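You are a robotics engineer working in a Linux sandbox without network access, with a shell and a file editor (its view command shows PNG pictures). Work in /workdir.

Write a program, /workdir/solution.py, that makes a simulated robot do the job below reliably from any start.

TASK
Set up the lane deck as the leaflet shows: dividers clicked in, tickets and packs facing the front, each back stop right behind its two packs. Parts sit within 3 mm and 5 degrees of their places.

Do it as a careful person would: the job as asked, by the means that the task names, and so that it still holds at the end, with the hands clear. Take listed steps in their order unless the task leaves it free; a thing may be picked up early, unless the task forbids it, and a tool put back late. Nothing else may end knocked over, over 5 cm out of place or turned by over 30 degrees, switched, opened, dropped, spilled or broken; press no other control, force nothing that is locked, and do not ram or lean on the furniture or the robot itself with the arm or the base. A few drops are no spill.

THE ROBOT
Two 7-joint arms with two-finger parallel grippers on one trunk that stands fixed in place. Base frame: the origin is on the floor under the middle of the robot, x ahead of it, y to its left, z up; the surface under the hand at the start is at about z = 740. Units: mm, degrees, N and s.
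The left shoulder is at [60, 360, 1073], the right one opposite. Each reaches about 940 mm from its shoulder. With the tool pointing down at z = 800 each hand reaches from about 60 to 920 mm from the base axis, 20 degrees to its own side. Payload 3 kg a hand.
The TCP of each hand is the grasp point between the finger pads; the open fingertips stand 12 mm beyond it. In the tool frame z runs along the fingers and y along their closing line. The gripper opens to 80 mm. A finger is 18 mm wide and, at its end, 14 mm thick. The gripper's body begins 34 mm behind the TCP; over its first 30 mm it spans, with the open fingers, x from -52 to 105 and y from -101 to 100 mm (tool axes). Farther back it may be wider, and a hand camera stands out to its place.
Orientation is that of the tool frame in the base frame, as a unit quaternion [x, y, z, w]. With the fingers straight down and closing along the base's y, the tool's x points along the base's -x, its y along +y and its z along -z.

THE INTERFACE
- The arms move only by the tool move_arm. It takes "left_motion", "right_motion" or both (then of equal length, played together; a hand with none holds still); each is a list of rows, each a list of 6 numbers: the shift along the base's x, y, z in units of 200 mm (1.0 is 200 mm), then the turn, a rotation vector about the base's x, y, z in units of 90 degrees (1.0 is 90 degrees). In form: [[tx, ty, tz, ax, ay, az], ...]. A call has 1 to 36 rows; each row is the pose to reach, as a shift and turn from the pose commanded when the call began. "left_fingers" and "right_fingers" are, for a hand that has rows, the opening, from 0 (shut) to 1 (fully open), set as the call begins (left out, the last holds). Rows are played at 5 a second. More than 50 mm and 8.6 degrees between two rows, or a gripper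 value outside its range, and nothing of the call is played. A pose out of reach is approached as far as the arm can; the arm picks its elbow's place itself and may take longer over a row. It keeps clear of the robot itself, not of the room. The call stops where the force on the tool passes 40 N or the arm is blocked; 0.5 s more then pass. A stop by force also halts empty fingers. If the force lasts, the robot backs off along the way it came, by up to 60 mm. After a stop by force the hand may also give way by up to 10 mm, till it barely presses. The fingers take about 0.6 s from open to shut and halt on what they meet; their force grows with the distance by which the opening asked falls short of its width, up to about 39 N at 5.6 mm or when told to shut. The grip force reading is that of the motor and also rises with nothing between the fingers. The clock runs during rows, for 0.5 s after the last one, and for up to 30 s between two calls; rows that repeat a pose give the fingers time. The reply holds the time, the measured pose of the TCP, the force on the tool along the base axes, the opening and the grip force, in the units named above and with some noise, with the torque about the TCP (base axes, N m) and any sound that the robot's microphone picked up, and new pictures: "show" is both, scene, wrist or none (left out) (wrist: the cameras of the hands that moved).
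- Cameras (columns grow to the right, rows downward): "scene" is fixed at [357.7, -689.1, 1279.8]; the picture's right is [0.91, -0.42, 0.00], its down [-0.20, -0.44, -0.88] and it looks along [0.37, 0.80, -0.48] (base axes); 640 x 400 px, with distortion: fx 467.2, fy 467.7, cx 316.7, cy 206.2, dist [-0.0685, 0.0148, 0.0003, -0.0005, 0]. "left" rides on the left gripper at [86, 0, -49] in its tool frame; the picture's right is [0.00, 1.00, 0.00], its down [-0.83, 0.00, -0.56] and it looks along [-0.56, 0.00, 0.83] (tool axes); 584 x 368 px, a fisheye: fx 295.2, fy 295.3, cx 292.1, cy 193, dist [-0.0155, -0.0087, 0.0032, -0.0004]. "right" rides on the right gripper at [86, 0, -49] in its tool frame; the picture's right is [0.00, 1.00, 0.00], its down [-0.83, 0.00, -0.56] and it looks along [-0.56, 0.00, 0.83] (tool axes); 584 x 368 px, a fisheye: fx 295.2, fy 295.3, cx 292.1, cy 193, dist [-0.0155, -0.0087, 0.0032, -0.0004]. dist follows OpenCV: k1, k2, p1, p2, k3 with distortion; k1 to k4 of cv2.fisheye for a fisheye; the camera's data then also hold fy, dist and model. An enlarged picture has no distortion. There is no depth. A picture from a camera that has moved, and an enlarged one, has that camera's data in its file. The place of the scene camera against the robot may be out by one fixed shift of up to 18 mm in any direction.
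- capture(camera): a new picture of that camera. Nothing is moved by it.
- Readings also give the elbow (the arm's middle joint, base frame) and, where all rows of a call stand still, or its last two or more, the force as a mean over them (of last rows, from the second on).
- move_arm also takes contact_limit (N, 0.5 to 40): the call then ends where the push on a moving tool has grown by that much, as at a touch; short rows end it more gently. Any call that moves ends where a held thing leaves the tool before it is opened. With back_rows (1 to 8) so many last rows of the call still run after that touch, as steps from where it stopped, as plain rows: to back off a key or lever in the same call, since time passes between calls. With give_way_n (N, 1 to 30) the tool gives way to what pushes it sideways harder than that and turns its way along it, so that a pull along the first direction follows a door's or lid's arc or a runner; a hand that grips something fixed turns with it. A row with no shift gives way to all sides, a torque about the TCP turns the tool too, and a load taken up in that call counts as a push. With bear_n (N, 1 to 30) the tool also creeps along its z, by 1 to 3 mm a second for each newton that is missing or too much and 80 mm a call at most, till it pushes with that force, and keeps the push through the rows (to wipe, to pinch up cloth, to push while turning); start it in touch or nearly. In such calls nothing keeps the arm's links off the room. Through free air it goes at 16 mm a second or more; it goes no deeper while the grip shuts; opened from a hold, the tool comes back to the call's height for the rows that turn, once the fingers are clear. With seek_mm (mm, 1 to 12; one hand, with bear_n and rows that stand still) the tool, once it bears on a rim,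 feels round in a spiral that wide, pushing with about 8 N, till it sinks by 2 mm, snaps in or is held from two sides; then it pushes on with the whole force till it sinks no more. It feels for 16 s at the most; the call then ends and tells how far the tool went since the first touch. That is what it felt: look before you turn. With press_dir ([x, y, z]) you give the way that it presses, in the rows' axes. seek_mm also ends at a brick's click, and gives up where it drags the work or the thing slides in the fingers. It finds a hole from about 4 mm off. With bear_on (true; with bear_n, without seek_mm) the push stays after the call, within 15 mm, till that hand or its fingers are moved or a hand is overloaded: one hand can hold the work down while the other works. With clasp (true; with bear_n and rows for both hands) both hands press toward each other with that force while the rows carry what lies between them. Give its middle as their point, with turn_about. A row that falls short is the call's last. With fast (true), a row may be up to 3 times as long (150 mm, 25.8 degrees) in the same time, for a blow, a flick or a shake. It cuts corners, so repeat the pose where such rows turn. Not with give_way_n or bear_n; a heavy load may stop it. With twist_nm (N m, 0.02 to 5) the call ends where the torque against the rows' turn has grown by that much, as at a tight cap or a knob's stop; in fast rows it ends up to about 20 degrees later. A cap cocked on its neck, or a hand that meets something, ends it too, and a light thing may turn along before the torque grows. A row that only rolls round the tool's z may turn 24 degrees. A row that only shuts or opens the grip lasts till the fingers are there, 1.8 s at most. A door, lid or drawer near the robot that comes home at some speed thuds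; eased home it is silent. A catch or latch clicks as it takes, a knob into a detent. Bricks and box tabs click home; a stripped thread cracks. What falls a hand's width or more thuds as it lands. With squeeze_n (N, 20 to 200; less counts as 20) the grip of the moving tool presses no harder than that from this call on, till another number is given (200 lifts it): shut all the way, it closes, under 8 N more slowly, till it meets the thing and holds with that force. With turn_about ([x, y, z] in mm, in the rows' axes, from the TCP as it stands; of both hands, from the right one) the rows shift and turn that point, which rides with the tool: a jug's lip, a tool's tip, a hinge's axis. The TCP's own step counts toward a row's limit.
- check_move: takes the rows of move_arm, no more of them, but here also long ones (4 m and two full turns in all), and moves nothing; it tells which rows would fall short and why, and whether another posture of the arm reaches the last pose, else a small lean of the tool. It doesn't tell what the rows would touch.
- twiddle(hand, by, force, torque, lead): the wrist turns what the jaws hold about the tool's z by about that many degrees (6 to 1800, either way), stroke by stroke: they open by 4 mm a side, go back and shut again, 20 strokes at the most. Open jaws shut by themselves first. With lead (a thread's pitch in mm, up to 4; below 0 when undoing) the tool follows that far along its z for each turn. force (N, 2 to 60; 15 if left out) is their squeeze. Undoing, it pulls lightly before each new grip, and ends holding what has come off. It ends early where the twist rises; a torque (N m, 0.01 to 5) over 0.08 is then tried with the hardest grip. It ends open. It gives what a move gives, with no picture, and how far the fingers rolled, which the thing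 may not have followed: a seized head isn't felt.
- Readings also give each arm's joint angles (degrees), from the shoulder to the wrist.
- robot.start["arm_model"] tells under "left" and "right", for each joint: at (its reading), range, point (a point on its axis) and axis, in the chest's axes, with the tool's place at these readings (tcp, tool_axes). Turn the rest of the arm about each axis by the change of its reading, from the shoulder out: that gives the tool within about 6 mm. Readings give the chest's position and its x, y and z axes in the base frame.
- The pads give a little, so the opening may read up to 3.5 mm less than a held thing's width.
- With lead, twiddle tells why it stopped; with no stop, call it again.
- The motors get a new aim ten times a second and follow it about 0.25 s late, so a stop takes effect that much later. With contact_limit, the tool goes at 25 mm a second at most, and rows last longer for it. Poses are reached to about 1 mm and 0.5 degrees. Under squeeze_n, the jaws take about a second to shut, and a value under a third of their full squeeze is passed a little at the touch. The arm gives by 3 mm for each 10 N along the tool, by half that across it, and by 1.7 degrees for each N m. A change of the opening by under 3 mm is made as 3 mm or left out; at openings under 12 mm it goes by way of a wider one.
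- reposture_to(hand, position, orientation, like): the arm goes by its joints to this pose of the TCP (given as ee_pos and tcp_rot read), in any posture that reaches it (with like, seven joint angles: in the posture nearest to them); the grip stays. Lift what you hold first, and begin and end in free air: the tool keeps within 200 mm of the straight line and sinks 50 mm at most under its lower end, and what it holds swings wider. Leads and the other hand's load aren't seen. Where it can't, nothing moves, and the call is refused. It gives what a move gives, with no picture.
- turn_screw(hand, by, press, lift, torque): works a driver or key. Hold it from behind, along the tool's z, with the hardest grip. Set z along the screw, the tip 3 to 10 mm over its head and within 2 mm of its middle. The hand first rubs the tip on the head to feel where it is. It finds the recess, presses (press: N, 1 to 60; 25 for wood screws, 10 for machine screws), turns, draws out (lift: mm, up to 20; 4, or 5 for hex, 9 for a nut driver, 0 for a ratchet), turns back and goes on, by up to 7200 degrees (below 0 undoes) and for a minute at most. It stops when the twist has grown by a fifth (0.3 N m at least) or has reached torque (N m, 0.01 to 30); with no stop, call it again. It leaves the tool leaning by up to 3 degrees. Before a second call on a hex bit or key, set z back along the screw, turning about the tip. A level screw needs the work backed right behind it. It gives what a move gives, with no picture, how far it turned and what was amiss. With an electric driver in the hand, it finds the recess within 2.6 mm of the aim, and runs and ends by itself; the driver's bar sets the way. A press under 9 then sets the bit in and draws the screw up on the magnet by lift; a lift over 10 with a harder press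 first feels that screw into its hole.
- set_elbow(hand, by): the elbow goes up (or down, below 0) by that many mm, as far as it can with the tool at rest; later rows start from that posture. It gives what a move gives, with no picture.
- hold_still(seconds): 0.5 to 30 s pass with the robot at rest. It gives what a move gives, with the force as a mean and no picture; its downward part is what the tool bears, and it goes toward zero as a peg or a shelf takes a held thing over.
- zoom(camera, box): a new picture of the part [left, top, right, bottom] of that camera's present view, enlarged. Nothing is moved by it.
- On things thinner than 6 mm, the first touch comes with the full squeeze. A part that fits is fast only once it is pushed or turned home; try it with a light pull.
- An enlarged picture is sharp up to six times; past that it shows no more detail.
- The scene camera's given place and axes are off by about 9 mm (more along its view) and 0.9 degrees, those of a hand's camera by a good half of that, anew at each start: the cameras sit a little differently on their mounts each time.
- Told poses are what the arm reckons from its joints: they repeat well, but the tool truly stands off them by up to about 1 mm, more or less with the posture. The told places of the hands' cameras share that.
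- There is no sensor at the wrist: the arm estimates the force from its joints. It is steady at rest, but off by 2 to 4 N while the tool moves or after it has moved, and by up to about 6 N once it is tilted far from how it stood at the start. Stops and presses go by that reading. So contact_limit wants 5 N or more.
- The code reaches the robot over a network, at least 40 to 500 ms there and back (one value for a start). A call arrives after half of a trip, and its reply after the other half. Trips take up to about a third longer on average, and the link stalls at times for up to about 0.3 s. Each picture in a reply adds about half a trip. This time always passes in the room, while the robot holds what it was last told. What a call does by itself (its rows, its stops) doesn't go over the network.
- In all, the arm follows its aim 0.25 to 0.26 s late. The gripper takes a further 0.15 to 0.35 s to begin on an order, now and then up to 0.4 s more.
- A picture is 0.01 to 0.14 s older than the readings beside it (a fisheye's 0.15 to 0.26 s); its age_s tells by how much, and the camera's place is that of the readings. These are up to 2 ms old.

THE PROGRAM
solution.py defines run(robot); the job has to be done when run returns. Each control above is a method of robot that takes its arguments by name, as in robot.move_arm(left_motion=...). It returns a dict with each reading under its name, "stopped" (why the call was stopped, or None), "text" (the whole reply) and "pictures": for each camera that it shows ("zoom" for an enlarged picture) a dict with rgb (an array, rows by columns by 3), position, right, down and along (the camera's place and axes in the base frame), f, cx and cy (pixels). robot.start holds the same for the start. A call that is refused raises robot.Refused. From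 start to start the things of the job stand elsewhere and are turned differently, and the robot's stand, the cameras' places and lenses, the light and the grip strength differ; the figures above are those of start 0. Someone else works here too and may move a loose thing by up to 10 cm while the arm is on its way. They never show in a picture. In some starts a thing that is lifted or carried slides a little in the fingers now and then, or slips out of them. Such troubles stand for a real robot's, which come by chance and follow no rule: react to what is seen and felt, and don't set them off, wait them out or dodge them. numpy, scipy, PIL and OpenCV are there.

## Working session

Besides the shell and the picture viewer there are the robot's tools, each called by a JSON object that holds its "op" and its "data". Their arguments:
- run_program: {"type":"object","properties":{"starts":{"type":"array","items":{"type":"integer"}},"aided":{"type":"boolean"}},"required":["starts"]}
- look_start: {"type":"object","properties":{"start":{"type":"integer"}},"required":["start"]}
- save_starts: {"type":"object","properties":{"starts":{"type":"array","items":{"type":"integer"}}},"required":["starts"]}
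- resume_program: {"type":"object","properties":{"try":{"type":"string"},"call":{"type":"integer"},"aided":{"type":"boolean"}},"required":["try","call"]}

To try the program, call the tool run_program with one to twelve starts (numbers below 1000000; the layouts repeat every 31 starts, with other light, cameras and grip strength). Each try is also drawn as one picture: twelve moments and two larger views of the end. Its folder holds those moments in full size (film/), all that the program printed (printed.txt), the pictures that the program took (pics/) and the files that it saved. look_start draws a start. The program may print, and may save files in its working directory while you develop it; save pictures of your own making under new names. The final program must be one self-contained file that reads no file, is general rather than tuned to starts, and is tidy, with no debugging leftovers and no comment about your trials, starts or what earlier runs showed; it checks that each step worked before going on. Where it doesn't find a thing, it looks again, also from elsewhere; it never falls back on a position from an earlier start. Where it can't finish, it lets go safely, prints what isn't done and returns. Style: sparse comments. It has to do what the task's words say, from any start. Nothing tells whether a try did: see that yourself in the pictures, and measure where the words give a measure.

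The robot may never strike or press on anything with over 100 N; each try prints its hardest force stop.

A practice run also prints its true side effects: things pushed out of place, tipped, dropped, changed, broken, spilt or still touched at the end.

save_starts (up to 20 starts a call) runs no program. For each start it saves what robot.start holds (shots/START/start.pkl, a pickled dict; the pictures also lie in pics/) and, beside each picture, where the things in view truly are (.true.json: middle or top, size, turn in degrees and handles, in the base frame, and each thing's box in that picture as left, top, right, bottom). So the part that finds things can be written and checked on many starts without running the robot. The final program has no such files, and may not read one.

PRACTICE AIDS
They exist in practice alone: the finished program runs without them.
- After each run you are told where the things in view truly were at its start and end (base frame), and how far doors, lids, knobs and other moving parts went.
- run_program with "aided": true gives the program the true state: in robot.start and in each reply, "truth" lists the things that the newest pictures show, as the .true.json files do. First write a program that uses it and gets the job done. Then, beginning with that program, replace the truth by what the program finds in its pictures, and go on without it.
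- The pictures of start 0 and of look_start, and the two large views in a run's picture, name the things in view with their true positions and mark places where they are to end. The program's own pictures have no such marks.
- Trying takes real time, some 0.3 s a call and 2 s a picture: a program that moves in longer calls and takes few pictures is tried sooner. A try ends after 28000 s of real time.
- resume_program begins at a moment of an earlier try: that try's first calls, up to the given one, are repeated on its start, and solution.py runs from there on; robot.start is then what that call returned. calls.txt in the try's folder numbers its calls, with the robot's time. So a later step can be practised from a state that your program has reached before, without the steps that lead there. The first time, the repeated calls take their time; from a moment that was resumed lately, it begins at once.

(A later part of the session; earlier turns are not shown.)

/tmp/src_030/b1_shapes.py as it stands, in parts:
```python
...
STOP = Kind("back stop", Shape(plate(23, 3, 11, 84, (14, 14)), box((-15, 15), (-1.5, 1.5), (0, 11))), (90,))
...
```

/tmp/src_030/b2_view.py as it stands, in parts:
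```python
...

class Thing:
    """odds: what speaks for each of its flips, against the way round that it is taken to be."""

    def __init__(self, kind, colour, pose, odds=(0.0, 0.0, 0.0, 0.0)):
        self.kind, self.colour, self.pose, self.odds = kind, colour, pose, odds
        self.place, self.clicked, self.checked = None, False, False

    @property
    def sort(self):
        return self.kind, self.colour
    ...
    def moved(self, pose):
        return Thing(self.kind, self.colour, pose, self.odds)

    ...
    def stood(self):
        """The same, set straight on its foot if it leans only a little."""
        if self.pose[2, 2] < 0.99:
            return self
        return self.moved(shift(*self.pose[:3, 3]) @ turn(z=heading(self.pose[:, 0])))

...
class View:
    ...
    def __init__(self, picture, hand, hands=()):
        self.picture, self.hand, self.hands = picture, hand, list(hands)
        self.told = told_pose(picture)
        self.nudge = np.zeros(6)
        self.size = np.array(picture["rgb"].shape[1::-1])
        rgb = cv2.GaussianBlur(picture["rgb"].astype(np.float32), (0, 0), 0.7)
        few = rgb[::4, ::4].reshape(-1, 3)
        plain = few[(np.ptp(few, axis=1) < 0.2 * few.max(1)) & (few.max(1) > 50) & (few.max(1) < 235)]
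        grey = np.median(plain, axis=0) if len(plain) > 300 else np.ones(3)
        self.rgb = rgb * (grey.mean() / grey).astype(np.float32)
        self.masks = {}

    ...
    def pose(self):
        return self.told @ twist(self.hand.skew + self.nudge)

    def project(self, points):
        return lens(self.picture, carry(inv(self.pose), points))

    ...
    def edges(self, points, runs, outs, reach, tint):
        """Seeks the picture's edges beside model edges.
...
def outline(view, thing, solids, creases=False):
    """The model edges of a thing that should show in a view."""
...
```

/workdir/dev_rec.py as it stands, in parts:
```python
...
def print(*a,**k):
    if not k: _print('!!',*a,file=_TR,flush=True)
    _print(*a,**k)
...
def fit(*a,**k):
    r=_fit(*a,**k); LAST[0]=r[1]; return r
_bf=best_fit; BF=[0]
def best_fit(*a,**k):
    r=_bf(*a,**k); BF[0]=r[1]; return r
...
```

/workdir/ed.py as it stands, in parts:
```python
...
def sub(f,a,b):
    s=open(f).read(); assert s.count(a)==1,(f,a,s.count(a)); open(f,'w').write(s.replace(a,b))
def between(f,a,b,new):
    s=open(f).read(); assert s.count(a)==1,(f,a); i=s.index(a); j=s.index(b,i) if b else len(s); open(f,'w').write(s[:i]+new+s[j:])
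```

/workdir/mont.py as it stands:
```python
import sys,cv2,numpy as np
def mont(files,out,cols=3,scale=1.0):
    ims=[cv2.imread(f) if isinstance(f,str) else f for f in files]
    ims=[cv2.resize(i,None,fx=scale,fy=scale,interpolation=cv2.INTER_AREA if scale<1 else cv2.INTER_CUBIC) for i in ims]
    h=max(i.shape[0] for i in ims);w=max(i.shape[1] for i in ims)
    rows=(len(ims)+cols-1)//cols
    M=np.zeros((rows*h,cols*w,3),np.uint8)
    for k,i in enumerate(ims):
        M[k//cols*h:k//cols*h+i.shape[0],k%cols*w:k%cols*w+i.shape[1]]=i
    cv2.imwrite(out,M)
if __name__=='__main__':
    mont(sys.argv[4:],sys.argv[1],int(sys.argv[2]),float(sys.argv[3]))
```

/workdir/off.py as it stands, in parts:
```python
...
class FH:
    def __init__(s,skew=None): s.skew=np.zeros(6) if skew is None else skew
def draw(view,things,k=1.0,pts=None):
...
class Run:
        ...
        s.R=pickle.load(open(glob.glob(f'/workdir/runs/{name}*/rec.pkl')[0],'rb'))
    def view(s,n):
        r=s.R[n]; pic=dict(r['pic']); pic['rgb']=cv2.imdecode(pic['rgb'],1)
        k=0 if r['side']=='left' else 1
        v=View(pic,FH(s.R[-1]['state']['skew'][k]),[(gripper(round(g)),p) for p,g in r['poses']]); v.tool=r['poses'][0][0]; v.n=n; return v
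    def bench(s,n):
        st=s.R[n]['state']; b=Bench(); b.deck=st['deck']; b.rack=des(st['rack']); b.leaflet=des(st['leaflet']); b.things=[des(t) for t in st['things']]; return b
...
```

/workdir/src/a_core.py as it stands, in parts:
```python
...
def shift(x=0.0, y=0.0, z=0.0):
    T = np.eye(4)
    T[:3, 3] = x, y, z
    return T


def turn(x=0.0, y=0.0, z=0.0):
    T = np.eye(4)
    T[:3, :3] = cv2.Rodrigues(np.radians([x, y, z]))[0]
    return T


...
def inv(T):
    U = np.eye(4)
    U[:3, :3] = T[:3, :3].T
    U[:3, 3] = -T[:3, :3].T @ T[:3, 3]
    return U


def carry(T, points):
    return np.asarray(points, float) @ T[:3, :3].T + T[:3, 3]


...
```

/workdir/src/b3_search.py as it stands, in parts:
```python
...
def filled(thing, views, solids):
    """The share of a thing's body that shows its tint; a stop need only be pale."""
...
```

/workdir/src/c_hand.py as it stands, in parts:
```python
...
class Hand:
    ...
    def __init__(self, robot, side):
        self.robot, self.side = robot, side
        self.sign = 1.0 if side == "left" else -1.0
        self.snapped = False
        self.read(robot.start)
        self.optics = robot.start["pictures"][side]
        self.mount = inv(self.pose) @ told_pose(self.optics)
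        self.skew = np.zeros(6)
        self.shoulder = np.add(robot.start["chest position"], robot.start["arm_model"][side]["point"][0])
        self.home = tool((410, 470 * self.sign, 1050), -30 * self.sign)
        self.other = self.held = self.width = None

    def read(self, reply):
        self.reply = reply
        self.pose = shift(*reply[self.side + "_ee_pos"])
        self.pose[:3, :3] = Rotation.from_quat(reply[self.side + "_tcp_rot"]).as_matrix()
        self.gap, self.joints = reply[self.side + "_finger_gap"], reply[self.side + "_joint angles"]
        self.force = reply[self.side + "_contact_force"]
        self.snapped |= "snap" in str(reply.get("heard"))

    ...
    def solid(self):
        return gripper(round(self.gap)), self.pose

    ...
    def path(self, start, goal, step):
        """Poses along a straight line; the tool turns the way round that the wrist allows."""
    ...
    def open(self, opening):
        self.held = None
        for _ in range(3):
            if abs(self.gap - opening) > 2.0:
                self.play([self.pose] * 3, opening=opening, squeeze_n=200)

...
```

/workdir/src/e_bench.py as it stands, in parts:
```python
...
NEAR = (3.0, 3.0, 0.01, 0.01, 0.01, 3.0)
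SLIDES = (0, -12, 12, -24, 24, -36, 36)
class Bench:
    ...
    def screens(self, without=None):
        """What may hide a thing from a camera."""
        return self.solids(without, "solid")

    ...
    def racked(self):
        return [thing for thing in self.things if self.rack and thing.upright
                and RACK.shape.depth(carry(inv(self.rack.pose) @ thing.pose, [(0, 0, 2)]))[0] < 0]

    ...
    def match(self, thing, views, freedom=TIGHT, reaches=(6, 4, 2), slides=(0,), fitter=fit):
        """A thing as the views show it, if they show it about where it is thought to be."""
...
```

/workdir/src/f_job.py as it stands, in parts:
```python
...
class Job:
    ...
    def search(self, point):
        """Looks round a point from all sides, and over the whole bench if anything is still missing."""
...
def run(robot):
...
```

```bash
cd /workdir && cp -r src /tmp/src_031 && cat > e1.py <<'E'
from ed import *
between(V,'''        rgb = cv2.GaussianBlur(picture["rgb"]''','''        self.masks = {}''','''        self.rgb = smoothed(picture) * hand.gains
''')
sub(V,'''class Thing:
''','''def smoothed(picture):
    return cv2.GaussianBlur(picture["rgb"].astype(np.float32), (0, 0), 0.7)


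def white_balance(picture):
    """The gains that turn the table, which fills most of the picture, grey."""
    rgb = smoothed(picture).reshape(-1, 3)
    rgb = rgb[(rgb.max(1) > 25) & (rgb.max(1) < 250)]
    return 1.0 / np.median(rgb / rgb.mean(1, keepdims=True), axis=0)


class Thing:
''')
sub(H,'''        self.skew = np.zeros(6)
''','''        self.skew, self.gains = np.zeros(6), white_balance(self.optics)
''')
E
cat ed.py; python3 e1.py; sed -n '/^class View/,/@property/p' src/b2_view.py
python3 - <<'E'
s=open('/workdir/off.py').read()
s=s.replace("def __init__(s,skew=None): s.skew=np.zeros(6) if skew is None else skew","def __init__(s,skew=None,gains=None): s.skew=np.zeros(6) if skew is None else skew; s.gains=np.ones(3,np.float32) if gains is None else gains")
s=s.replace("'rb'))\n    def view(s,n):","'rb'))\n        s.gains={side:white_balance(dict(rgb=cv2.imdecode(next((r for r in s.R if r['side']==side),s.R[0])['pic']['rgb'],1))) for side in('left','right')}\n    def view(s,n):")
s=s.replace("FH(s.R[-1]['state']['skew'][k])","FH(s.R[-1]['state']['skew'][k],s.gains[r['side']])")
open('/workdir/off.py','w').write(s)
E
grep -n "confirm.*False" runs/031_start183/trace.txt runs/031_start174/trace.txt runs/031_start176/trace.txt runs/030_*/trace.txt | cut -c1-220
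```

```text
A,SH,V,S,H,G,B,J=['/workdir/src/'+x+'.py' for x in 'a_core b1_shapes b2_view b3_search c_hand d_grips e_bench f_job'.split()]
def sub(f,a,b):
    s=open(f).read(); assert s.count(a)==1,(f,a,s.count(a)); open(f,'w').write(s.replace(a,b))
def between(f,a,b,new):
    s=open(f).read(); assert s.count(a)==1,(f,a); i=s.index(a); j=s.index(b,i) if b else len(s); open(f,'w').write(s[:i]+new+s[j:])
class View:
    """A picture from a hand's camera; hands lists the grippers' solids at that moment."""

    def __init__(self, picture, hand, hands=()):
        self.picture, self.hand, self.hands = picture, hand, list(hands)
        self.told = told_pose(picture)
        self.nudge = np.zeros(6)
        self.size = np.array(picture["rgb"].shape[1::-1])
        self.rgb = smoothed(picture) * hand.gains
        self.masks = {}

    @property
runs/031_start183/trace.txt:42:      confirm divider views[24] False [0. 0. 0. 0. 0. 0.] 0.47 ERR [ 0.7 -0.7 -0.5] y-0.6 tilt0
runs/031_start183/trace.txt:51:      confirm divider views[25, 26, 27, 28, 29] False [0. 0. 0. 0. 0. 0.] 0.0 ERR [-0.7 80.3 -1.3] y0.1 tilt0
runs/031_start183/trace.txt:52:      confirm divider views[25, 26, 27, 28, 29] False [0. 0. 0. 0. 0. 0.] 0.0 ERR [ -43.8 -134.7   16.7] y-11.9 tilt0
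runs/031_start183/trace.txt:53:      confirm divider views[25, 26, 27, 28, 29] False [0. 0. 0. 0. 0. 0.] 0.0 ERR [-43.9 -54.7  16.7] y-11.9 tilt0
runs/031_start183/trace.txt:74:      confirm divider views[31] False [0. 0. 0. 0. 0. 0.] 0.45 ERR [ 0.1 -0.3 -0.5] y-0.5 tilt0
runs/031_start183/trace.txt:83:      confirm divider views[32, 33, 34, 35, 36] False [0. 0. 0. 0. 0. 0.] 0.0 ERR [-0.7 80.3 -1.3] y0.1 tilt0
runs/031_start183/trace.txt:84:      confirm divider views[32, 33, 34, 35, 36] False [0. 0. 0. 0. 0. 0.] 0.0 ERR [ -43.8 -134.7   16.7] y-11.9 tilt0
runs/031_start183/trace.txt:85:      confirm divider views[32, 33, 34, 35, 36] False [0. 0. 0. 0. 0. 0.] 0.0 ERR [-43.9 -54.7  16.7] y-11.9 tilt0
runs/031_start183/trace.txt:106:      confirm divider views[38] False [0. 0. 0. 0. 0. 0.] 0.37 ERR [-0.1 -0.6 -0.5] y-0.5 tilt0
runs/031_start183/trace.txt:114:      confirm divider views[39, 40, 41, 42, 43] False [0. 0. 0. 0. 0. 0.] 0.02 ERR [-0.7 80.3 -1.3] y0.1 tilt0
runs/031_start183/trace.txt:115:      confirm divider views[39, 40, 41, 42, 43] False [0. 0. 0. 0. 0. 0.] 0.0 ERR [ -43.8 -134.7   16.7] y-11.9 tilt0
runs/031_start183/trace.txt:116:      confirm divider views[39, 40, 41, 42, 43] False [0. 0. 0. 0. 0. 0.] 0.0 ERR [-43.9 -54.7  16.7] y-11.9 tilt0
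runs/031_start183/trace.txt:135:      confirm divider views[44] False [0. 0. 0. 0. 0. 0.] 0.47 ERR [-0.7  0.1 -0.5] y-0.0 tilt0
runs/031_start183/trace.txt:140:      confirm divider views[45, 46, 47, 48, 49] False [0. 0. 0. 0. 0. 0.] 0.04 ERR [-0.7 80.3 -1.3] y0.1 tilt0
runs/031_start183/trace.txt:141:      confirm divider views[45, 46, 47, 48, 49] False [0. 0. 0. 0. 0. 0.] 0.0 ERR [ -43.8 -134.7   16.7] y-11.9 tilt0
runs/031_start183/trace.txt:142:      confirm divider views[45, 46, 47, 48, 49] False [0. 0. 0. 0. 0. 0.] 0.0 ERR [-43.9 -54.7  16.7] y-11.9 tilt0
runs/031_start183/trace.txt:163:      confirm divider views[51] False [0. 0. 0. 0. 0. 0.] 0.43 ERR [-1.3 -1.9 -0.5] y-0.2 tilt0
runs/031_start183/trace.txt:172:      confirm divider views[52, 53, 54, 55, 56] False [0. 0. 0. 0. 0. 0.] 0.0 ERR [-0.7 80.3 -1.3] y0.1 tilt0
runs/031_start183/trace.txt:173:      confirm divider views[52, 53, 54, 55, 56] False [0. 0. 0. 0. 0. 0.] 0.0 ERR [ -43.8 -134.7   16.7] y-11.9 tilt0
runs/031_start183/trace.txt:174:      confirm divider views[52, 53, 54, 55, 56] False [0. 0. 0. 0. 0. 0.] 0.0 ERR [-43.9 -54.7  16.7] y-11.9 tilt0
runs/031_start183/trace.txt:275:      confirm violet price fence views[85] False [0. 0. 0. 0. 0. 0.] 0.37 ERR [ 0.1 -0.7 -0.1] y-0.3 tilt0
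runs/031_start183/trace.txt:279:      confirm violet price fence views[86, 87, 88, 89, 90] False [0. 0. 0. 0. 0. 0.] 0.0 ERR [-171.3 -380.4   11.2] y-19.9 tilt0
runs/031_start183/trace.txt:294:      confirm violet price fence views[91] False [0. 0. 0. 0. 0. 0.] 0.45 ERR [-0.5 -0.2 -0. ] y-0.3 tilt0
runs/031_start183/trace.txt:298:      confirm violet price fence views[92, 93, 94, 95, 96] False [0. 0. 0. 0. 0. 0.] 0.0 ERR [-171.3 -380.4   11.2] y-19.9 tilt0
runs/031_start183/trace.txt:313:      confirm violet price fence views[97] False [0. 0. 0. 0. 0. 0.] 0.36 ERR [-0.3 -0.1 -0. ] y-0.3 tilt0
runs/031_start183/trace.txt:318:      confirm violet price fence views[98, 99, 100, 101, 102] False [0. 0. 0. 0. 0. 0.] 0.0 ERR [-171.3 -380.4   11.2] y-19.9 tilt0
runs/031_start183/trace.txt:333:      confirm violet price fence views[103] False [0. 0. 0. 0. 0. 0.] 0.37 ERR [-0.4 -0.1 -0. ] y-0.3 tilt0
runs/031_start183/trace.txt:337:      confirm violet price fence views[104, 105, 106, 107, 108] False [0. 0. 0. 0. 0. 0.] 0.0 ERR [-171.3 -380.4   11.2] y-19.9 tilt0
runs/031_start183/trace.txt:352:      confirm violet price fence views[109] False [0. 0. 0. 0. 0. 0.] 0.38 ERR [-0.4 -0.2 -0. ] y-0.3 tilt0
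runs/031_start183/trace.txt:356:      confirm violet price fence views[110, 111, 112, 113, 114] False [0. 0. 0. 0. 0. 0.] 0.0 ERR [-171.3 -380.4   11.2] y-19.9 tilt0
runs/031_start183/trace.txt:371:      confirm violet price fence views[115] False [0. 0. 0. 0. 0. 0.] 0.39 ERR [-0.3 -0.1 -0. ] y-0.2 tilt0
runs/031_start183/trace.txt:376:      confirm violet price fence views[116, 117, 118, 119, 120] False [0. 0. 0. 0. 0. 0.] 0.0 ERR [-171.3 -380.4   11.2] y-19.9 tilt0
runs/031_start183/trace.txt:391:      confirm violet price fence views[121] False [0. 0. 0. 0. 0. 0.] 0.39 ERR [-0.3 -0.1 -0. ] y-0.3 tilt0
runs/031_start183/trace.txt:397:      confirm violet price fence views[122, 123, 124, 125, 126] False [0. 0. 0. 0. 0. 0.] 0.0 ERR [-171.3 -380.4   11.2] y-19.9 tilt0
runs/031_start183/trace.txt:412:      confirm violet price fence views[127] False [0. 0. 0. 0. 0. 0.] 0.36 ERR [-0.4 -0.2 -0. ] y-0.3 tilt0
runs/031_start183/trace.txt:416:      confirm violet price fence views[128, 129, 130, 131, 132] False [0. 0. 0. 0. 0. 0.] 0.0 ERR [-171.3 -380.4   11.2] y-19.9 tilt0
runs/031_start183/trace.txt:431:      confirm violet price fence views[133] False [0. 0. 0. 0. 0. 0.] 0.44 ERR [-0.2 -0.2 -0. ] y-0.2 tilt0
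runs/031_start183/trace.txt:436:      confirm violet price fence views[134, 135, 136, 137, 138] False [0. 0. 0. 0. 0. 0.] 0.0 ERR [-171.3 -380.4   11.2] y-19.9 tilt0
runs/031_start183/trace.txt:451:      confirm violet price fence views[139] False [0. 0. 0. 0. 0. 0.] 0.34 ERR [-0.4 -0.2 -0. ] y-0.4 tilt0
runs/031_start183/trace.txt:457:      confirm violet price fence views[140, 141, 142, 143, 144] False [0. 0. 0. 0. 0. 0.] 0.0 ERR [-171.3 -380.4   11.2] y-19.9 tilt0
runs/031_start183/trace.txt:472:      confirm violet price fence views[145] False [0. 0. 0. 0. 0. 0.] 0.39 ERR [-0.3 -0.3 -0. ] y-0.4 tilt0
runs/031_start183/trace.txt:476:      confirm violet price fence views[146, 147, 148, 149, 150] False [0. 0. 0. 0. 0. 0.] 0.0 ERR [-171.3 -380.4   11.2] y-19.9 tilt0
runs/031_start183/trace.txt:491:      confirm violet price fence views[151] False [0. 0. 0. 0. 0. 0.] 0.47 ERR [-0.3 -0.1 -0. ] y-0.3 tilt0
runs/031_start183/trace.txt:495:      confirm violet price fence views[152, 153, 154, 155, 156] False [0. 0. 0. 0. 0. 0.] 0.0 ERR [-171.3 -380.4   11.2] y-19.9 tilt0
runs/031_start183/trace.txt:510:      confirm violet price fence views[157] False [0. 0. 0. 0. 0. 0.] 0.33 ERR [-0.4 -0.1 -0. ] y-0.2 tilt0
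runs/031_start174/trace.txt:109:      confirm violet price fence views[53, 54, 55, 56, 57] False [0. 0. 0. 0. 0. 0.] 0.0 ERR [ -31.6 -169.4  -26.7] y42.0 tilt90
runs/031_start174/trace.txt:150:      confirm orange price fence views[70, 71, 72, 73, 74] False [0. 0. 0. 0. 0. 0.] 0.0 ERR [-1.2 80.7 -0.7] y0.1 tilt0
runs/031_start174/trace.txt:316:      confirm back stop views[149] False [0. 0. 0. 0. 0. 0.] 0.47 ERR [-7.7 -0.1 -0.1] y-1.2 tilt4
runs/031_start174/trace.txt:320:      confirm back stop views[150, 151, 152] False [0. 0. 0. 0. 0. 0.] 0.0 ERR [-137.2 -314.4   11.3] y-2.9 tilt0
runs/031_start174/trace.txt:321:      confirm back stop views[150, 151, 152] False [0. 0. 0. 0. 0. 0.] 0.49 ERR [-137.4 -234.4   11.3] y-2.9 tilt0
runs/031_start174/trace.txt:322:      confirm back stop views[150, 151, 152] False [0. 0. 0. 0. 0. 0.] 0.43 ERR [-137.5 -154.4   11.3] y-2.9 tilt0
runs/031_start174/trace.txt:328:      confirm back stop views[153] False [0. 0. 0. 0. 0. 0.] 0.47 ERR [-0.5  0.4 -0. ] y3.5 tilt4
runs/031_start174/trace.txt:332:      confirm back stop views[154, 155, 156] False [0. 0. 0. 0. 0. 0.] 0.0 ERR [-137.2 -314.4   11.3] y-2.9 tilt0
runs/031_start174/trace.txt:333:      confirm back stop views[154, 155, 156] False [0. 0. 0. 0. 0. 0.] 0.45 ERR [-137.4 -234.4   11.3] y-2.9 tilt0
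runs/031_start174/trace.txt:334:      confirm back stop views[154, 155, 156] False [0. 0. 0. 0. 0. 0.] 0.55 ERR [-137.5 -154.4   11.3] y-2.9 tilt0
runs/031_start176/trace.txt:83:      confirm divider views[38, 39, 40, 41, 42] False [0. 0. 0. 0. 0. 0.] 0.44 ERR [  1.2  -9.3 -11.2] y0.9 tilt0
runs/031_start176/trace.txt:84:      confirm divider views[38, 39, 40, 41, 42] False [0. 0. 0. 0. 0. 0.] 0.0 ERR [  1.3  70.7 -11.2] y0.9 tilt0
runs/031_start176/trace.txt:273:      confirm orange pack views[123, 124, 125, 126, 127] False [0. 0. 0. 0. 0. 0.] 0.03 ERR [23.4 -2.4 -0.7] y-5.1 tilt0
runs/031_start176/trace.txt:309:      confirm back stop views[140] False [0. 0. 0. 0. 0. 0.] 0.48 ERR [ 2. -2. -0.] y1.9 tilt0
runs/031_start176/trace.txt:313:      confirm back stop views[141, 142, 143] False [0. 0. 0. 0. 0. 0.] 0.0 ERR [ -97.  -294.    11.3] y0.0 tilt0
runs/031_start176/trace.txt:314:      confirm back stop views[141, 142, 143] False [0. 0. 0. 0. 0. 0.] 0.68 ERR [ -97.  -214.    11.3] y0.0 tilt0
runs/031_start176/trace.txt:315:      confirm back stop views[141, 142, 143] False [0. 0. 0. 0. 0. 0.] 0.34 ERR [ -97.  -134.    11.3] y0.0 tilt0
runs/031_start176/trace.txt:321:      confirm back stop views[144] False [0. 0. 0. 0. 0. 0.] 0.49 ERR [-0.3 -0.8 -0. ] y-0.8 tilt0
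runs/031_start176/trace.txt:326:      confirm back stop views[145, 146, 147] False [0. 0. 0. 0. 0. 0.] 0.0 ERR [ -97.  -294.    11.3] y0.0 tilt0
runs/031_start176/trace.txt:327:      confirm back stop views[145, 146, 147] False [0. 0. 0. 0. 0. 0.] 0.82 ERR [ -97.  -214.    11.3] y0.0 tilt0
runs/031_start176/trace.txt:328:      confirm back stop views[145, 146, 147] False [0. 0. 0. 0. 0. 0.] 0.45 ERR [ -97.  -134.    11.3] y0.0 tilt0
runs/030_start116/trace.txt:109:      confirm violet price fence views[52, 53, 54, 55, 56] False [0. 0. 0. 0. 0. 0.] 0.0 
runs/030_start131/trace.txt:213:      confirm violet pack views[105, 106, 107, 108, 109] False [0. 0. 0. 0. 0. 0.] 0.0 
runs/030_start131/trace.txt:224:        confirm violet pack views[110, 111, 112] False [0. 0. 0. 0. 0. 0.] 0.0 
runs/030_start131/trace.txt:238:      confirm violet pack views[115, 116, 117, 118, 119] False [0. 0. 0. 0. 0. 0.] 0.0 
runs/030_start131/trace.txt:247:        confirm violet pack views[120, 121, 122] False [0. 0. 0. 0. 0. 0.] 0.0 
runs/030_start131/trace.txt:289:      confirm back stop views[139, 140, 141] False [0. 0. 0. 0. 0. 0.] 0.0 
runs/030_start131/trace.txt:290:      confirm back stop views[139, 140, 141] False [0. 0. 0. 0. 0. 0.] 0.47 
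runs/030_start131/trace.txt:291:      confirm back stop views[139, 140, 141] False [0. 0. 0. 0. 0. 0.] 0.36 
runs/030_start133/trace.txt:151:      confirm violet pack views[78, 79, 80, 81, 82] False [0. 0. 0. 0. 0. 0.] 0.0 
runs/030_start133/trace.txt:152:      confirm violet pack views[78, 79, 80, 81, 82] False [0. 0. 0. 0. 0. 0.] 0.0 
runs/030_start133/trace.txt:165:        confirm violet pack views[83, 84, 85] False [0. 0. 0. 0. 0. 0.] 0.0 
runs/030_start133/trace.txt:166:        confirm violet pack views[83, 84, 85] False [0. 0. 0. 0. 0. 0.] 0.0 
runs/030_start133/trace.txt:185:      confirm violet pack views[88, 89, 90, 91, 92] False [0. 0. 0. 0. 0. 0.] 0.0 
runs/030_start133/trace.txt:186:      confirm violet pack views[88, 89, 90, 91, 92] False [0. 0. 0. 0. 0. 0.] 0.0 
runs/030_start133/trace.txt:201:        confirm violet pack views[93, 94, 95] False [0. 0. 0. 0. 0. 0.] 0.0 
runs/030_start133/trace.txt:202:        confirm violet pack views[93, 94, 95] False [0. 0. 0. 0. 0. 0.] 0.0 
runs/030_start133/trace.txt:260:      confirm violet pack views[118, 119, 120, 121, 122] False [0. 0. 0. 0. 0. 0.] 0.0 
runs/030_start133/trace.txt:273:        confirm violet pack views[123, 124, 125] False [0. 0. 0. 0. 0. 0.] 0.0 
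runs/030_start133/trace.txt:288:      confirm violet pack views[128, 129, 130, 131, 132] False [0. 0. 0. 0. 0. 0.] 0.0 
runs/030_start133/trace.txt:301:        confirm violet pack views[133, 134, 135] False [0. 0. 0. 0. 0. 0.] 0.0 
runs/030_start133/trace.txt:316:      confirm violet pack views[138, 139, 140, 141, 142] False [0. 0. 0. 0. 0. 0.] 0.0 
runs/030_start133/trace.txt:329:        confirm violet pack views[143, 144, 145] False [0. 0. 0. 0. 0. 0.] 0.0 
runs/030_start134/trace.txt:172:      confirm green pack views[90, 91, 92, 93, 94] False [0. 0. 0. 0. 0. 0.] 0.0 
runs/030_start134/trace.txt:173:      confirm green pack views[90, 91, 92, 93, 94] False [0. 0. 0. 0. 0. 0.] 0.0 
runs/030_start134/trace.txt:184:        confirm green pack views[95, 96, 97] False [0. 0. 0. 0. 0. 0.] 0.0 
runs/030_start134/trace.txt:185:        confirm green pack views[95, 96, 97] False [0. 0. 0. 0. 0. 0.] 0.0 
runs/030_start134/trace.txt:259:      confirm back stop views[134] False [0. 0. 0. 0. 0. 0.] 0.47 
runs/030_start134/trace.txt:263:      confirm back stop views[135, 136, 137, 138] False [0. 0. 0. 0. 0. 0.] 0.27 
runs/030_start134/trace.txt:264:      confirm back stop views[135, 136, 137, 138] False [0. 0. 0. 0. 0. 0.] 0.37 
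runs/030_start136/trace.txt:130:      confirm orange price fence views[67] False [0. 0. 0. 0. 0. 0.] 0.39 
runs/030_start136/trace.txt:134:      confirm orange price fence views[68, 69, 70] False [0. 0. 0. 0. 0. 0.] 0.0 
runs/030_start136/trace.txt:149:      confirm orange price fence views[72] False [0. 0. 0. 0. 0. 0.] 0.3 
runs/030_start136/trace.txt:153:      confirm orange price fence views[73, 74, 75] False [0. 0. 0. 0. 0. 0.] 0.0 
runs/030_start138/trace.txt:131:      confirm orange price fence views[69] False [0. 0. 0. 0. 0. 0.] 0.49 
runs/030_start138/trace.txt:135:      confirm orange price fence views[70, 71, 72] False [0. 0. 0. 0. 0. 0.] 0.0 
runs/030_start138/trace.txt:151:      confirm orange price fence views[74] False [0. 0. 0. 0. 0. 0.] 0.34 
runs/030_start138/trace.txt:155:      confirm orange price fence views[75, 76, 77] False [0. 0. 0. 0. 0. 0.] 0.0 
runs/030_start138/trace.txt:232:      confirm violet pack views[108, 109, 110, 111, 112] False [0. 0. 0. 0. 0. 0.] 0.03 
runs/030_start138/trace.txt:245:        confirm violet pack views[113, 114, 115] False [0. 0. 0. 0. 0. 0.] 0.0 
runs/030_start138/trace.txt:266:      confirm violet pack views[121] False [0. 0. 0. 0. 0. 0.] 0.28 
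runs/030_start138/trace.txt:273:      confirm violet pack views[122, 123, 124, 125, 126] False [0. 0. 0. 0. 0. 0.] 0.0 
runs/030_start140/trace.txt:49:      confirm divider views[26, 27, 28, 29, 30] False [0. 0. 0. 0. 0. 0.] 0.0 
runs/030_start140/trace.txt:50:      confirm divider views[26, 27, 28, 29, 30] False [0. 0. 0. 0. 0. 0.] 0.0 
runs/030_start140/trace.txt:51:      confirm divider views[26, 27, 28, 29, 30] False [0. 0. 0. 0. 0. 0.] 0.0 
```

```bash
cd /workdir && cat > t44.py <<'E'
from off import *
import off,re
BF=[0]; _bf=off.best_fit
def bf(*a,**k):
    r=_bf(*a,**k); BF[0]=r; return r
off.best_fit=bf
from collections import defaultdict
S=defaultdict(list)
pats=sys.argv[1:]
for d in sorted(sum([glob.glob('runs/'+p+'*') for p in pats],[])):
    if not os.path.exists(d+'/rec.pkl'): continue
    R=Run(d[5:]); tr=open(d+'/trace.txt').read()
    for n,r in enumerate(R.R):
        if not r['tag'].endswith('examine'): continue
        m=re.search(r'confirm ([a-z ]+) views\[%d\] (\w+) \[.*?\] ([\d.]+)'%n,tr)
        if not m: continue
        v=R.view(n); b=R.bench(n)
        c=[t for t in b.things if str(t)==m.group(1)]
        t=min(c,key=lambda t:np.linalg.norm(v.project(t.middle)-v.size/2))
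        seen=b.match(t,[v],NEAR,(6,4,2),SLIDES,fit_any_way)
        s=BF[0][1]; body=filled(BF[0][0],[v],b.screens(t))
        S[str(t)].append(s)
        if s<0.62 or body<0.6: print(d[5:],n,t,'old',m.group(3),'new',round(s,2),'body',round(body,2),bool(seen),'up',round(t.pose[2,2],2),flush=True)
for k,v in S.items(): print(k,len(v),np.percentile(v,[0,5,25,50]))
E
(python3 t44.py 031 > /tmp/o1.txt &  python3 t44.py 029 030 > /tmp/o2.txt; wait); cat /tmp/o1.txt /tmp/o2.txt
```

```text
031_start173 170 back stop old 0.58 new 0.58 body 1.0 True up 1.0
031_start174 149 back stop old 0.47 new 0.47 body 1.0 False up 1.0
031_start174 153 back stop old 0.47 new 0.47 body 1.0 False up 1.0
031_start175 192 green pack old 0.37 new 0.34 body 0.3 False up 0.99
031_start175 204 green pack old 0.49 new 0.66 body 0.38 True up 1.0
031_start175 210 green pack old 0.67 new 0.67 body 0.5 True up 1.0
031_start176 140 back stop old 0.48 new 0.48 body 1.0 False up 1.0
031_start176 144 back stop old 0.49 new 0.48 body 1.0 False up 1.0
031_start176 148 back stop old 0.51 new 0.51 body 1.0 True up 1.0
031_start176 156 back stop old 0.6 new 0.6 body 1.0 True up 1.0
031_start179 206 green price fence old 0.35 new 0.39 body 1.0 False up 0.88
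031_start179 216 violet price fence old 0.0 new 0.0 body 0.0 False up -0.0
031_start181 23 divider old 0.3 new 0.3 body 0.96 False up -0.12
031_start181 29 divider old 0.44 new 0.44 body 0.5 False up -0.12
031_start181 164 back stop old 0.59 new 0.59 body 1.0 True up 1.0
031_start185 103 green pack old 0.62 new 0.6 body 0.95 True up -0.0
031_start185 115 violet pack old 0.51 new 0.51 body 0.93 True up -0.89
divider 75 [0.3  0.71 0.81 0.86]
violet price fence 50 [0.   0.67 0.72 0.82]
orange price fence 16 [0.73 0.78 0.89 0.92]
green price fence 16 [0.39 0.62 0.86 0.91]
orange pack 23 [0.82 0.82 0.85 0.9 ]
violet pack 23 [0.51 0.86 0.95 0.97]
green pack 38 [0.34 0.65 0.81 0.92]
back stop 36 [0.47 0.48 0.64 0.7 ]
029_start42 90 orange price fence old 0.53 new 0.52 body 1.0 True up -0.0
029_start42 201 back stop old 0.52 new 0.52 body 0.92 True up 1.0
029_start42 218 back stop old 1.0 new 1.0 body 0.0 False up -0.0
029_start44 16 divider old 0.6 new 0.61 body 1.0 True up -0.12
029_start48 212 back stop old 0.53 new 0.52 body 1.0 True up 1.0
029_start50 32 divider old 0.48 new 0.61 body 1.0 True up 1.0
029_start50 100 green pack old 0.16 new 0.19 body 0.33 False up 1.0
029_start50 171 back stop old 0.53 new 0.51 body 1.0 True up 1.0
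029_start50 181 back stop old 0.58 new 0.58 body 1.0 True up 1.0
029_start50 188 back stop old 0.0 new 0.0 body 1.0 False up -0.89
029_start58 97 green price fence old 0.73 new 0.68 body 0.48 True up -0.05
029_start58 104 green price fence old 0.65 new 0.66 body 0.39 True up -0.09
030_start128 118 back stop old 0.57 new 0.57 body 1.0 True up 1.0
030_start130 120 back stop old 0.51 new 0.51 body 0.96 True up 1.0
030_start134 134 back stop old 0.47 new 0.47 body 0.98 False up 1.0
030_start138 121 violet pack old 0.28 new 0.28 body 0.75 False up 1.0
030_start140 31 divider old 0.6 new 0.6 body 0.75 True up -0.12
030_start140 137 back stop old 0.52 new 0.51 body 1.0 True up 1.0
divider 81 [0.6  0.75 0.81 0.85]
back stop 75 [0.   0.51 0.68 0.74]
violet price fence 28 [0.66 0.79 0.84 0.94]
orange price fence 25 [0.52 0.7  0.88 0.9 ]
green price fence 24 [0.66 0.68 0.9  0.96]
violet pack 42 [0.28 0.84 0.93 0.96]
orange pack 43 [0.76 0.83 0.86 0.9 ]
green pack 41 [0.19 0.79 0.91 0.93]
```

```bash
cd /workdir && cat > t45.py <<'E'
from off import *
ims=[]
for name,n in (('031_start174',149),('031_start176',140),('030_start134',134),('030_start130',120),('030_start140',137),('029_start48',212)):
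    R=Run(name); v=R.view(n); b=R.bench(n)
    t=min([t for t in b.things if t.kind is STOP],key=lambda t:np.linalg.norm(v.project(t.middle)-v.size/2))
    seen,s=fit(t,[v],NEAR,(6,4,2),b.screens(t))
    i=outline(v,seen,b.screens(t),True); sh=seen.solid[0]; T=seen.pose[:3,:3].T
    pts=carry(seen.pose,sh.point[i]); nrm,found,_=v.edges(pts,sh.run[i]@T,(sh.one[i]+sh.other[i])@T,2,None)
    e=(carry(inv(v.pose),pts)*nrm).sum(1)
    k=560/max(v.size); im=cv2.resize(v.picture['rgb'][:,:,::-1].copy(),None,fx=k,fy=k,interpolation=cv2.INTER_CUBIC)
    for (u,w),f,ee in zip(v.project(pts),found,e): cv2.circle(im,(int((u+.5)*k),int((w+.5)*k)),2,(0,0,255) if not f else (0,200,0) if abs(ee)<0.6 else (0,255,255),-1)
    im=cv2.rotate(im,cv2.ROTATE_180); cv2.putText(im,f'{name} {n} {s:.2f}',(3,15),0,.5,(0,0,255),2); ims.append(im)
mont(ims,'v/a.png',3)
E
python3 t45.py
```

```text
(no output)
```

View /workdir/v/a.png

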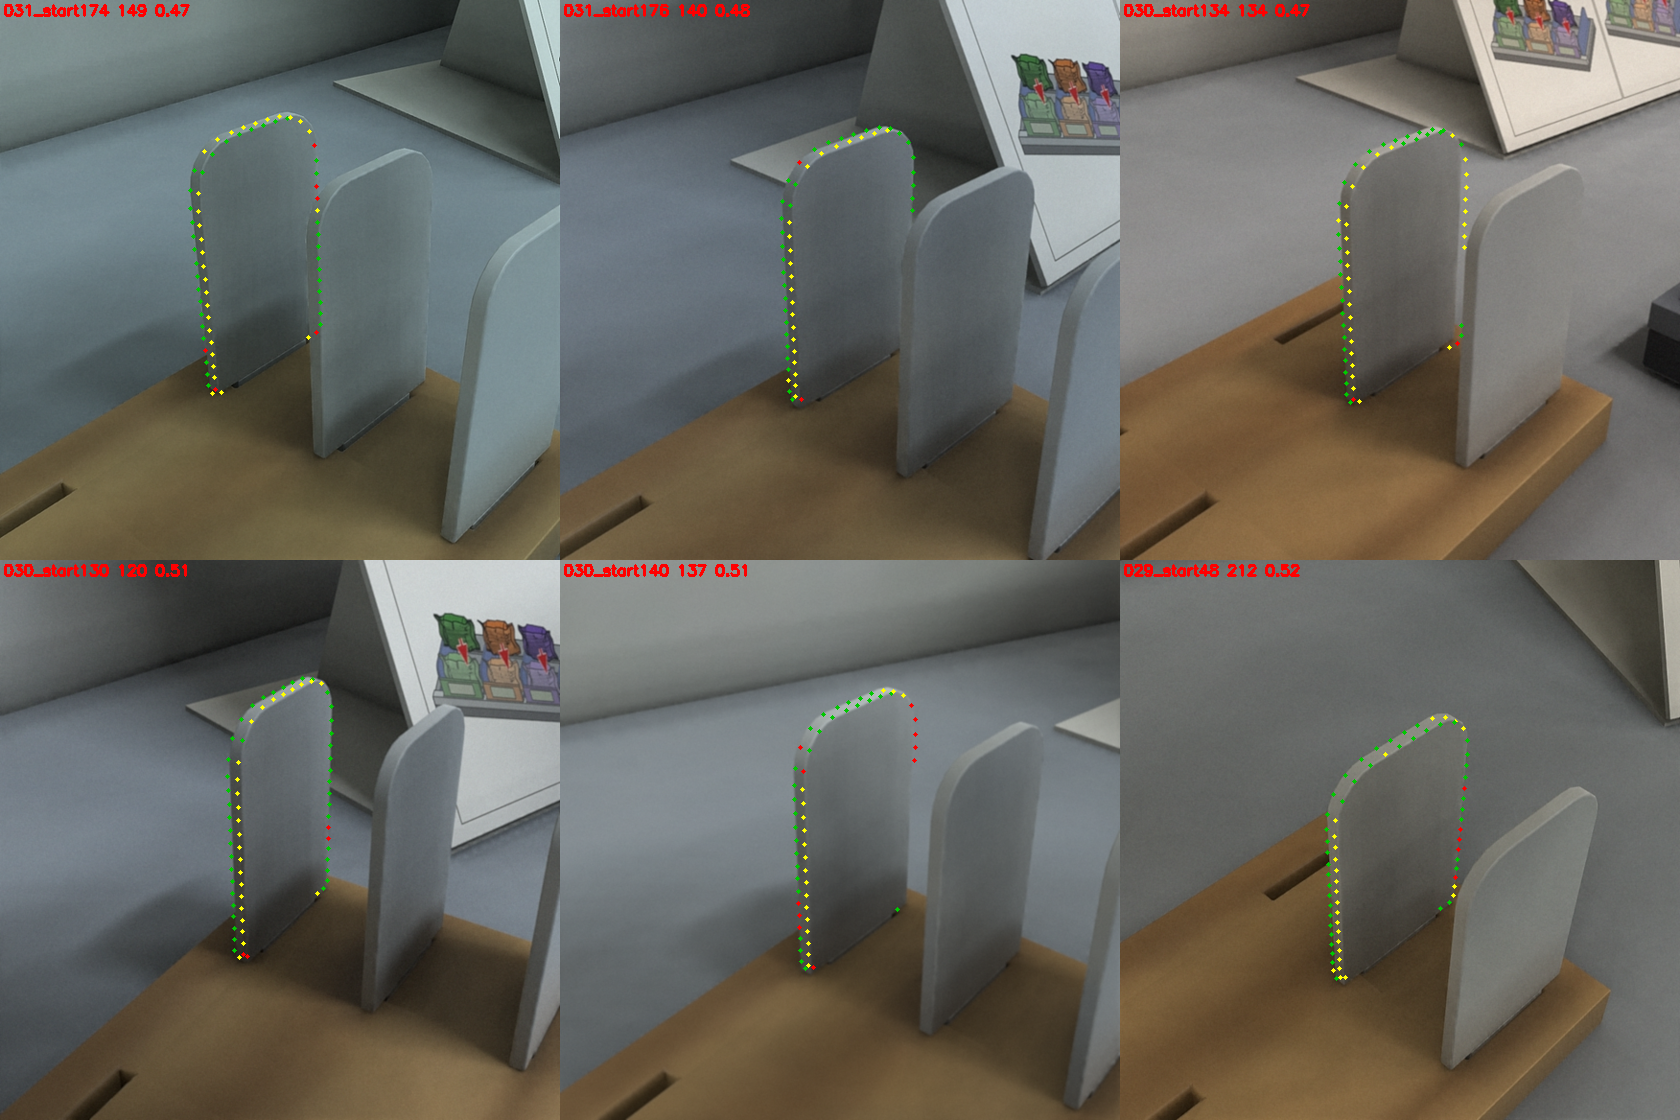

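```bash
cd /workdir && cat > t46.py <<'E'
from off import *
import off,re
P={};N={}
rng=np.random.default_rng(0)
for d in sorted(sum([glob.glob('runs/'+p+'*') for p in sys.argv[1:]],[])):
    if not os.path.exists(d+'/rec.pkl'): continue
    R=Run(d[5:]); tr=open(d+'/trace.txt').read()
    for n,r in enumerate(R.R):
        if not r['tag'].endswith('examine'): continue
        m=re.search(r'confirm (back stop) views\[%d\] (\w+) \[.*?\] ([\d.]+)'%n,tr)
        if not m: continue
        v=R.view(n); b=R.bench(n)
        t=min([t for t in b.things if t.kind is STOP],key=lambda t:np.linalg.norm(v.project(t.middle)-v.size/2))
        if t not in b.racked(): continue
        sc=b.screens(t)
        wrong=[t.moved(t.pose@shift(*x)) for x in ((0,-18,0),(0,18,0),(-20,18,0),(20,-18,0))]
        for name,re_ in (('2',(6,4,2)),('1',(6,4,2,1)),('1.2',(6,4,2,1.2))):
            g=lambda t:[t]+[t.moved(t.stood().pose @ turn(x=lean)) for lean in (0, -2, 2, -4, 4)]
            P.setdefault(name,[]).append(best_fit(fit,g(t),[v],NEAR,re_,sc)[1])
            for w in wrong:
                s,q=best_fit(fit,g(w),[v],NEAR,re_,sc+[t.solid]*0)
                if np.linalg.norm(s.middle-t.middle)>8: N.setdefault(name,[]).append(q)
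for k in P: print(k,len(P[k]),np.percentile(P[k],[0,5,25,50]),'neg',len(N[k]),np.percentile(N[k],[50,75,95,100]))
E
(python3 t46.py 031 029 > /tmp/o1.txt &  python3 t46.py 030 > /tmp/o2.txt; wait); cat /tmp/o1.txt /tmp/o2.txt
```

```text
2 44 [0.47 0.48 0.59 0.69] neg 138 [0.16 0.28 0.46 0.51]
1 44 [0.57 0.59 0.74 0.8 ] neg 137 [0.17 0.3  0.47 0.62]
1.2 44 [0.57 0.59 0.72 0.78] neg 136 [0.16 0.29 0.48 0.65]
2 51 [0.47 0.54 0.67 0.72] neg 160 [0.19 0.3  0.49 0.67]
1 51 [0.64 0.71 0.75 0.79] neg 156 [0.2  0.34 0.5  0.78]
1.2 51 [0.65 0.69 0.74 0.79] neg 155 [0.21 0.35 0.5  0.75]
```

```bash
cd /workdir && cat runs/031_start184/printed.txt | head -60; grep -n "DROP\|!!" runs/031_start184/trace.txt | cut -c1-200 | head -40; wc -l runs/031_start184/trace.txt
```

```text
the violet price fence slipped out of the left hand
the green price fence slipped out of the left hand
the orange pack slipped out of the right hand
the orange pack first had to be drawn clear
the orange pack slipped out of the right hand
the right hand did not get there
the right hand did not get there
the right hand did not get there
the right hand did not get there
no hand can get at the violet price fence
no hand can get at the violet price fence
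no hand can get at the violet price fence
no hand can get at the violet price fence
no hand can get at the violet price fence
no hand can get at the violet price fence
no hand can get at the violet price fence
no hand can get at the violet price fence
no hand can get at the violet price fence
no hand can get at the violet price fence
no hand can get at the violet price fence
no hand can get at the violet price fence
Not in place: violet price fence, back stop, back stop, back stop
real 2947 sim 2126.4 looks 263
105:  DROP <violet price fence [662.6 146.  851.9] h-87 u1.00>
106:!! the violet price fence slipped out of the left hand
130:  DROP <green price fence [737.8 294.4 840.2] h-85 u1.00>
131:!! the green price fence slipped out of the left hand
241:  DROP <orange pack [ 614.9 -119.1  871.5] h-93 u1.00>
242:!! the orange pack slipped out of the right hand
275:!! the orange pack first had to be drawn clear
358:  DROP <orange pack [ 628.5 -169.3  863. ] h-90 u1.00>
359:!! the orange pack slipped out of the right hand
398:!! the right hand did not get there
403:!! the right hand did not get there
408:!! the right hand did not get there
413:!! the right hand did not get there
453:!! no hand can get at the violet price fence
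465:!! no hand can get at the violet price fence
476:!! no hand can get at the violet price fence
487:!! no hand can get at the violet price fence
500:!! no hand can get at the violet price fence
517:!! no hand can get at the violet price fence
533:!! no hand can get at the violet price fence
550:!! no hand can get at the violet price fence
562:!! no hand can get at the violet price fence
573:!! no hand can get at the violet price fence
588:!! no hand can get at the violet price fence
600:!! no hand can get at the violet price fence
601:!! Not in place: violet price fence, back stop, back stop, back stop
602:!! real 2947 sim 2126.4 looks 263
602 runs/031_start184/trace.txt
```

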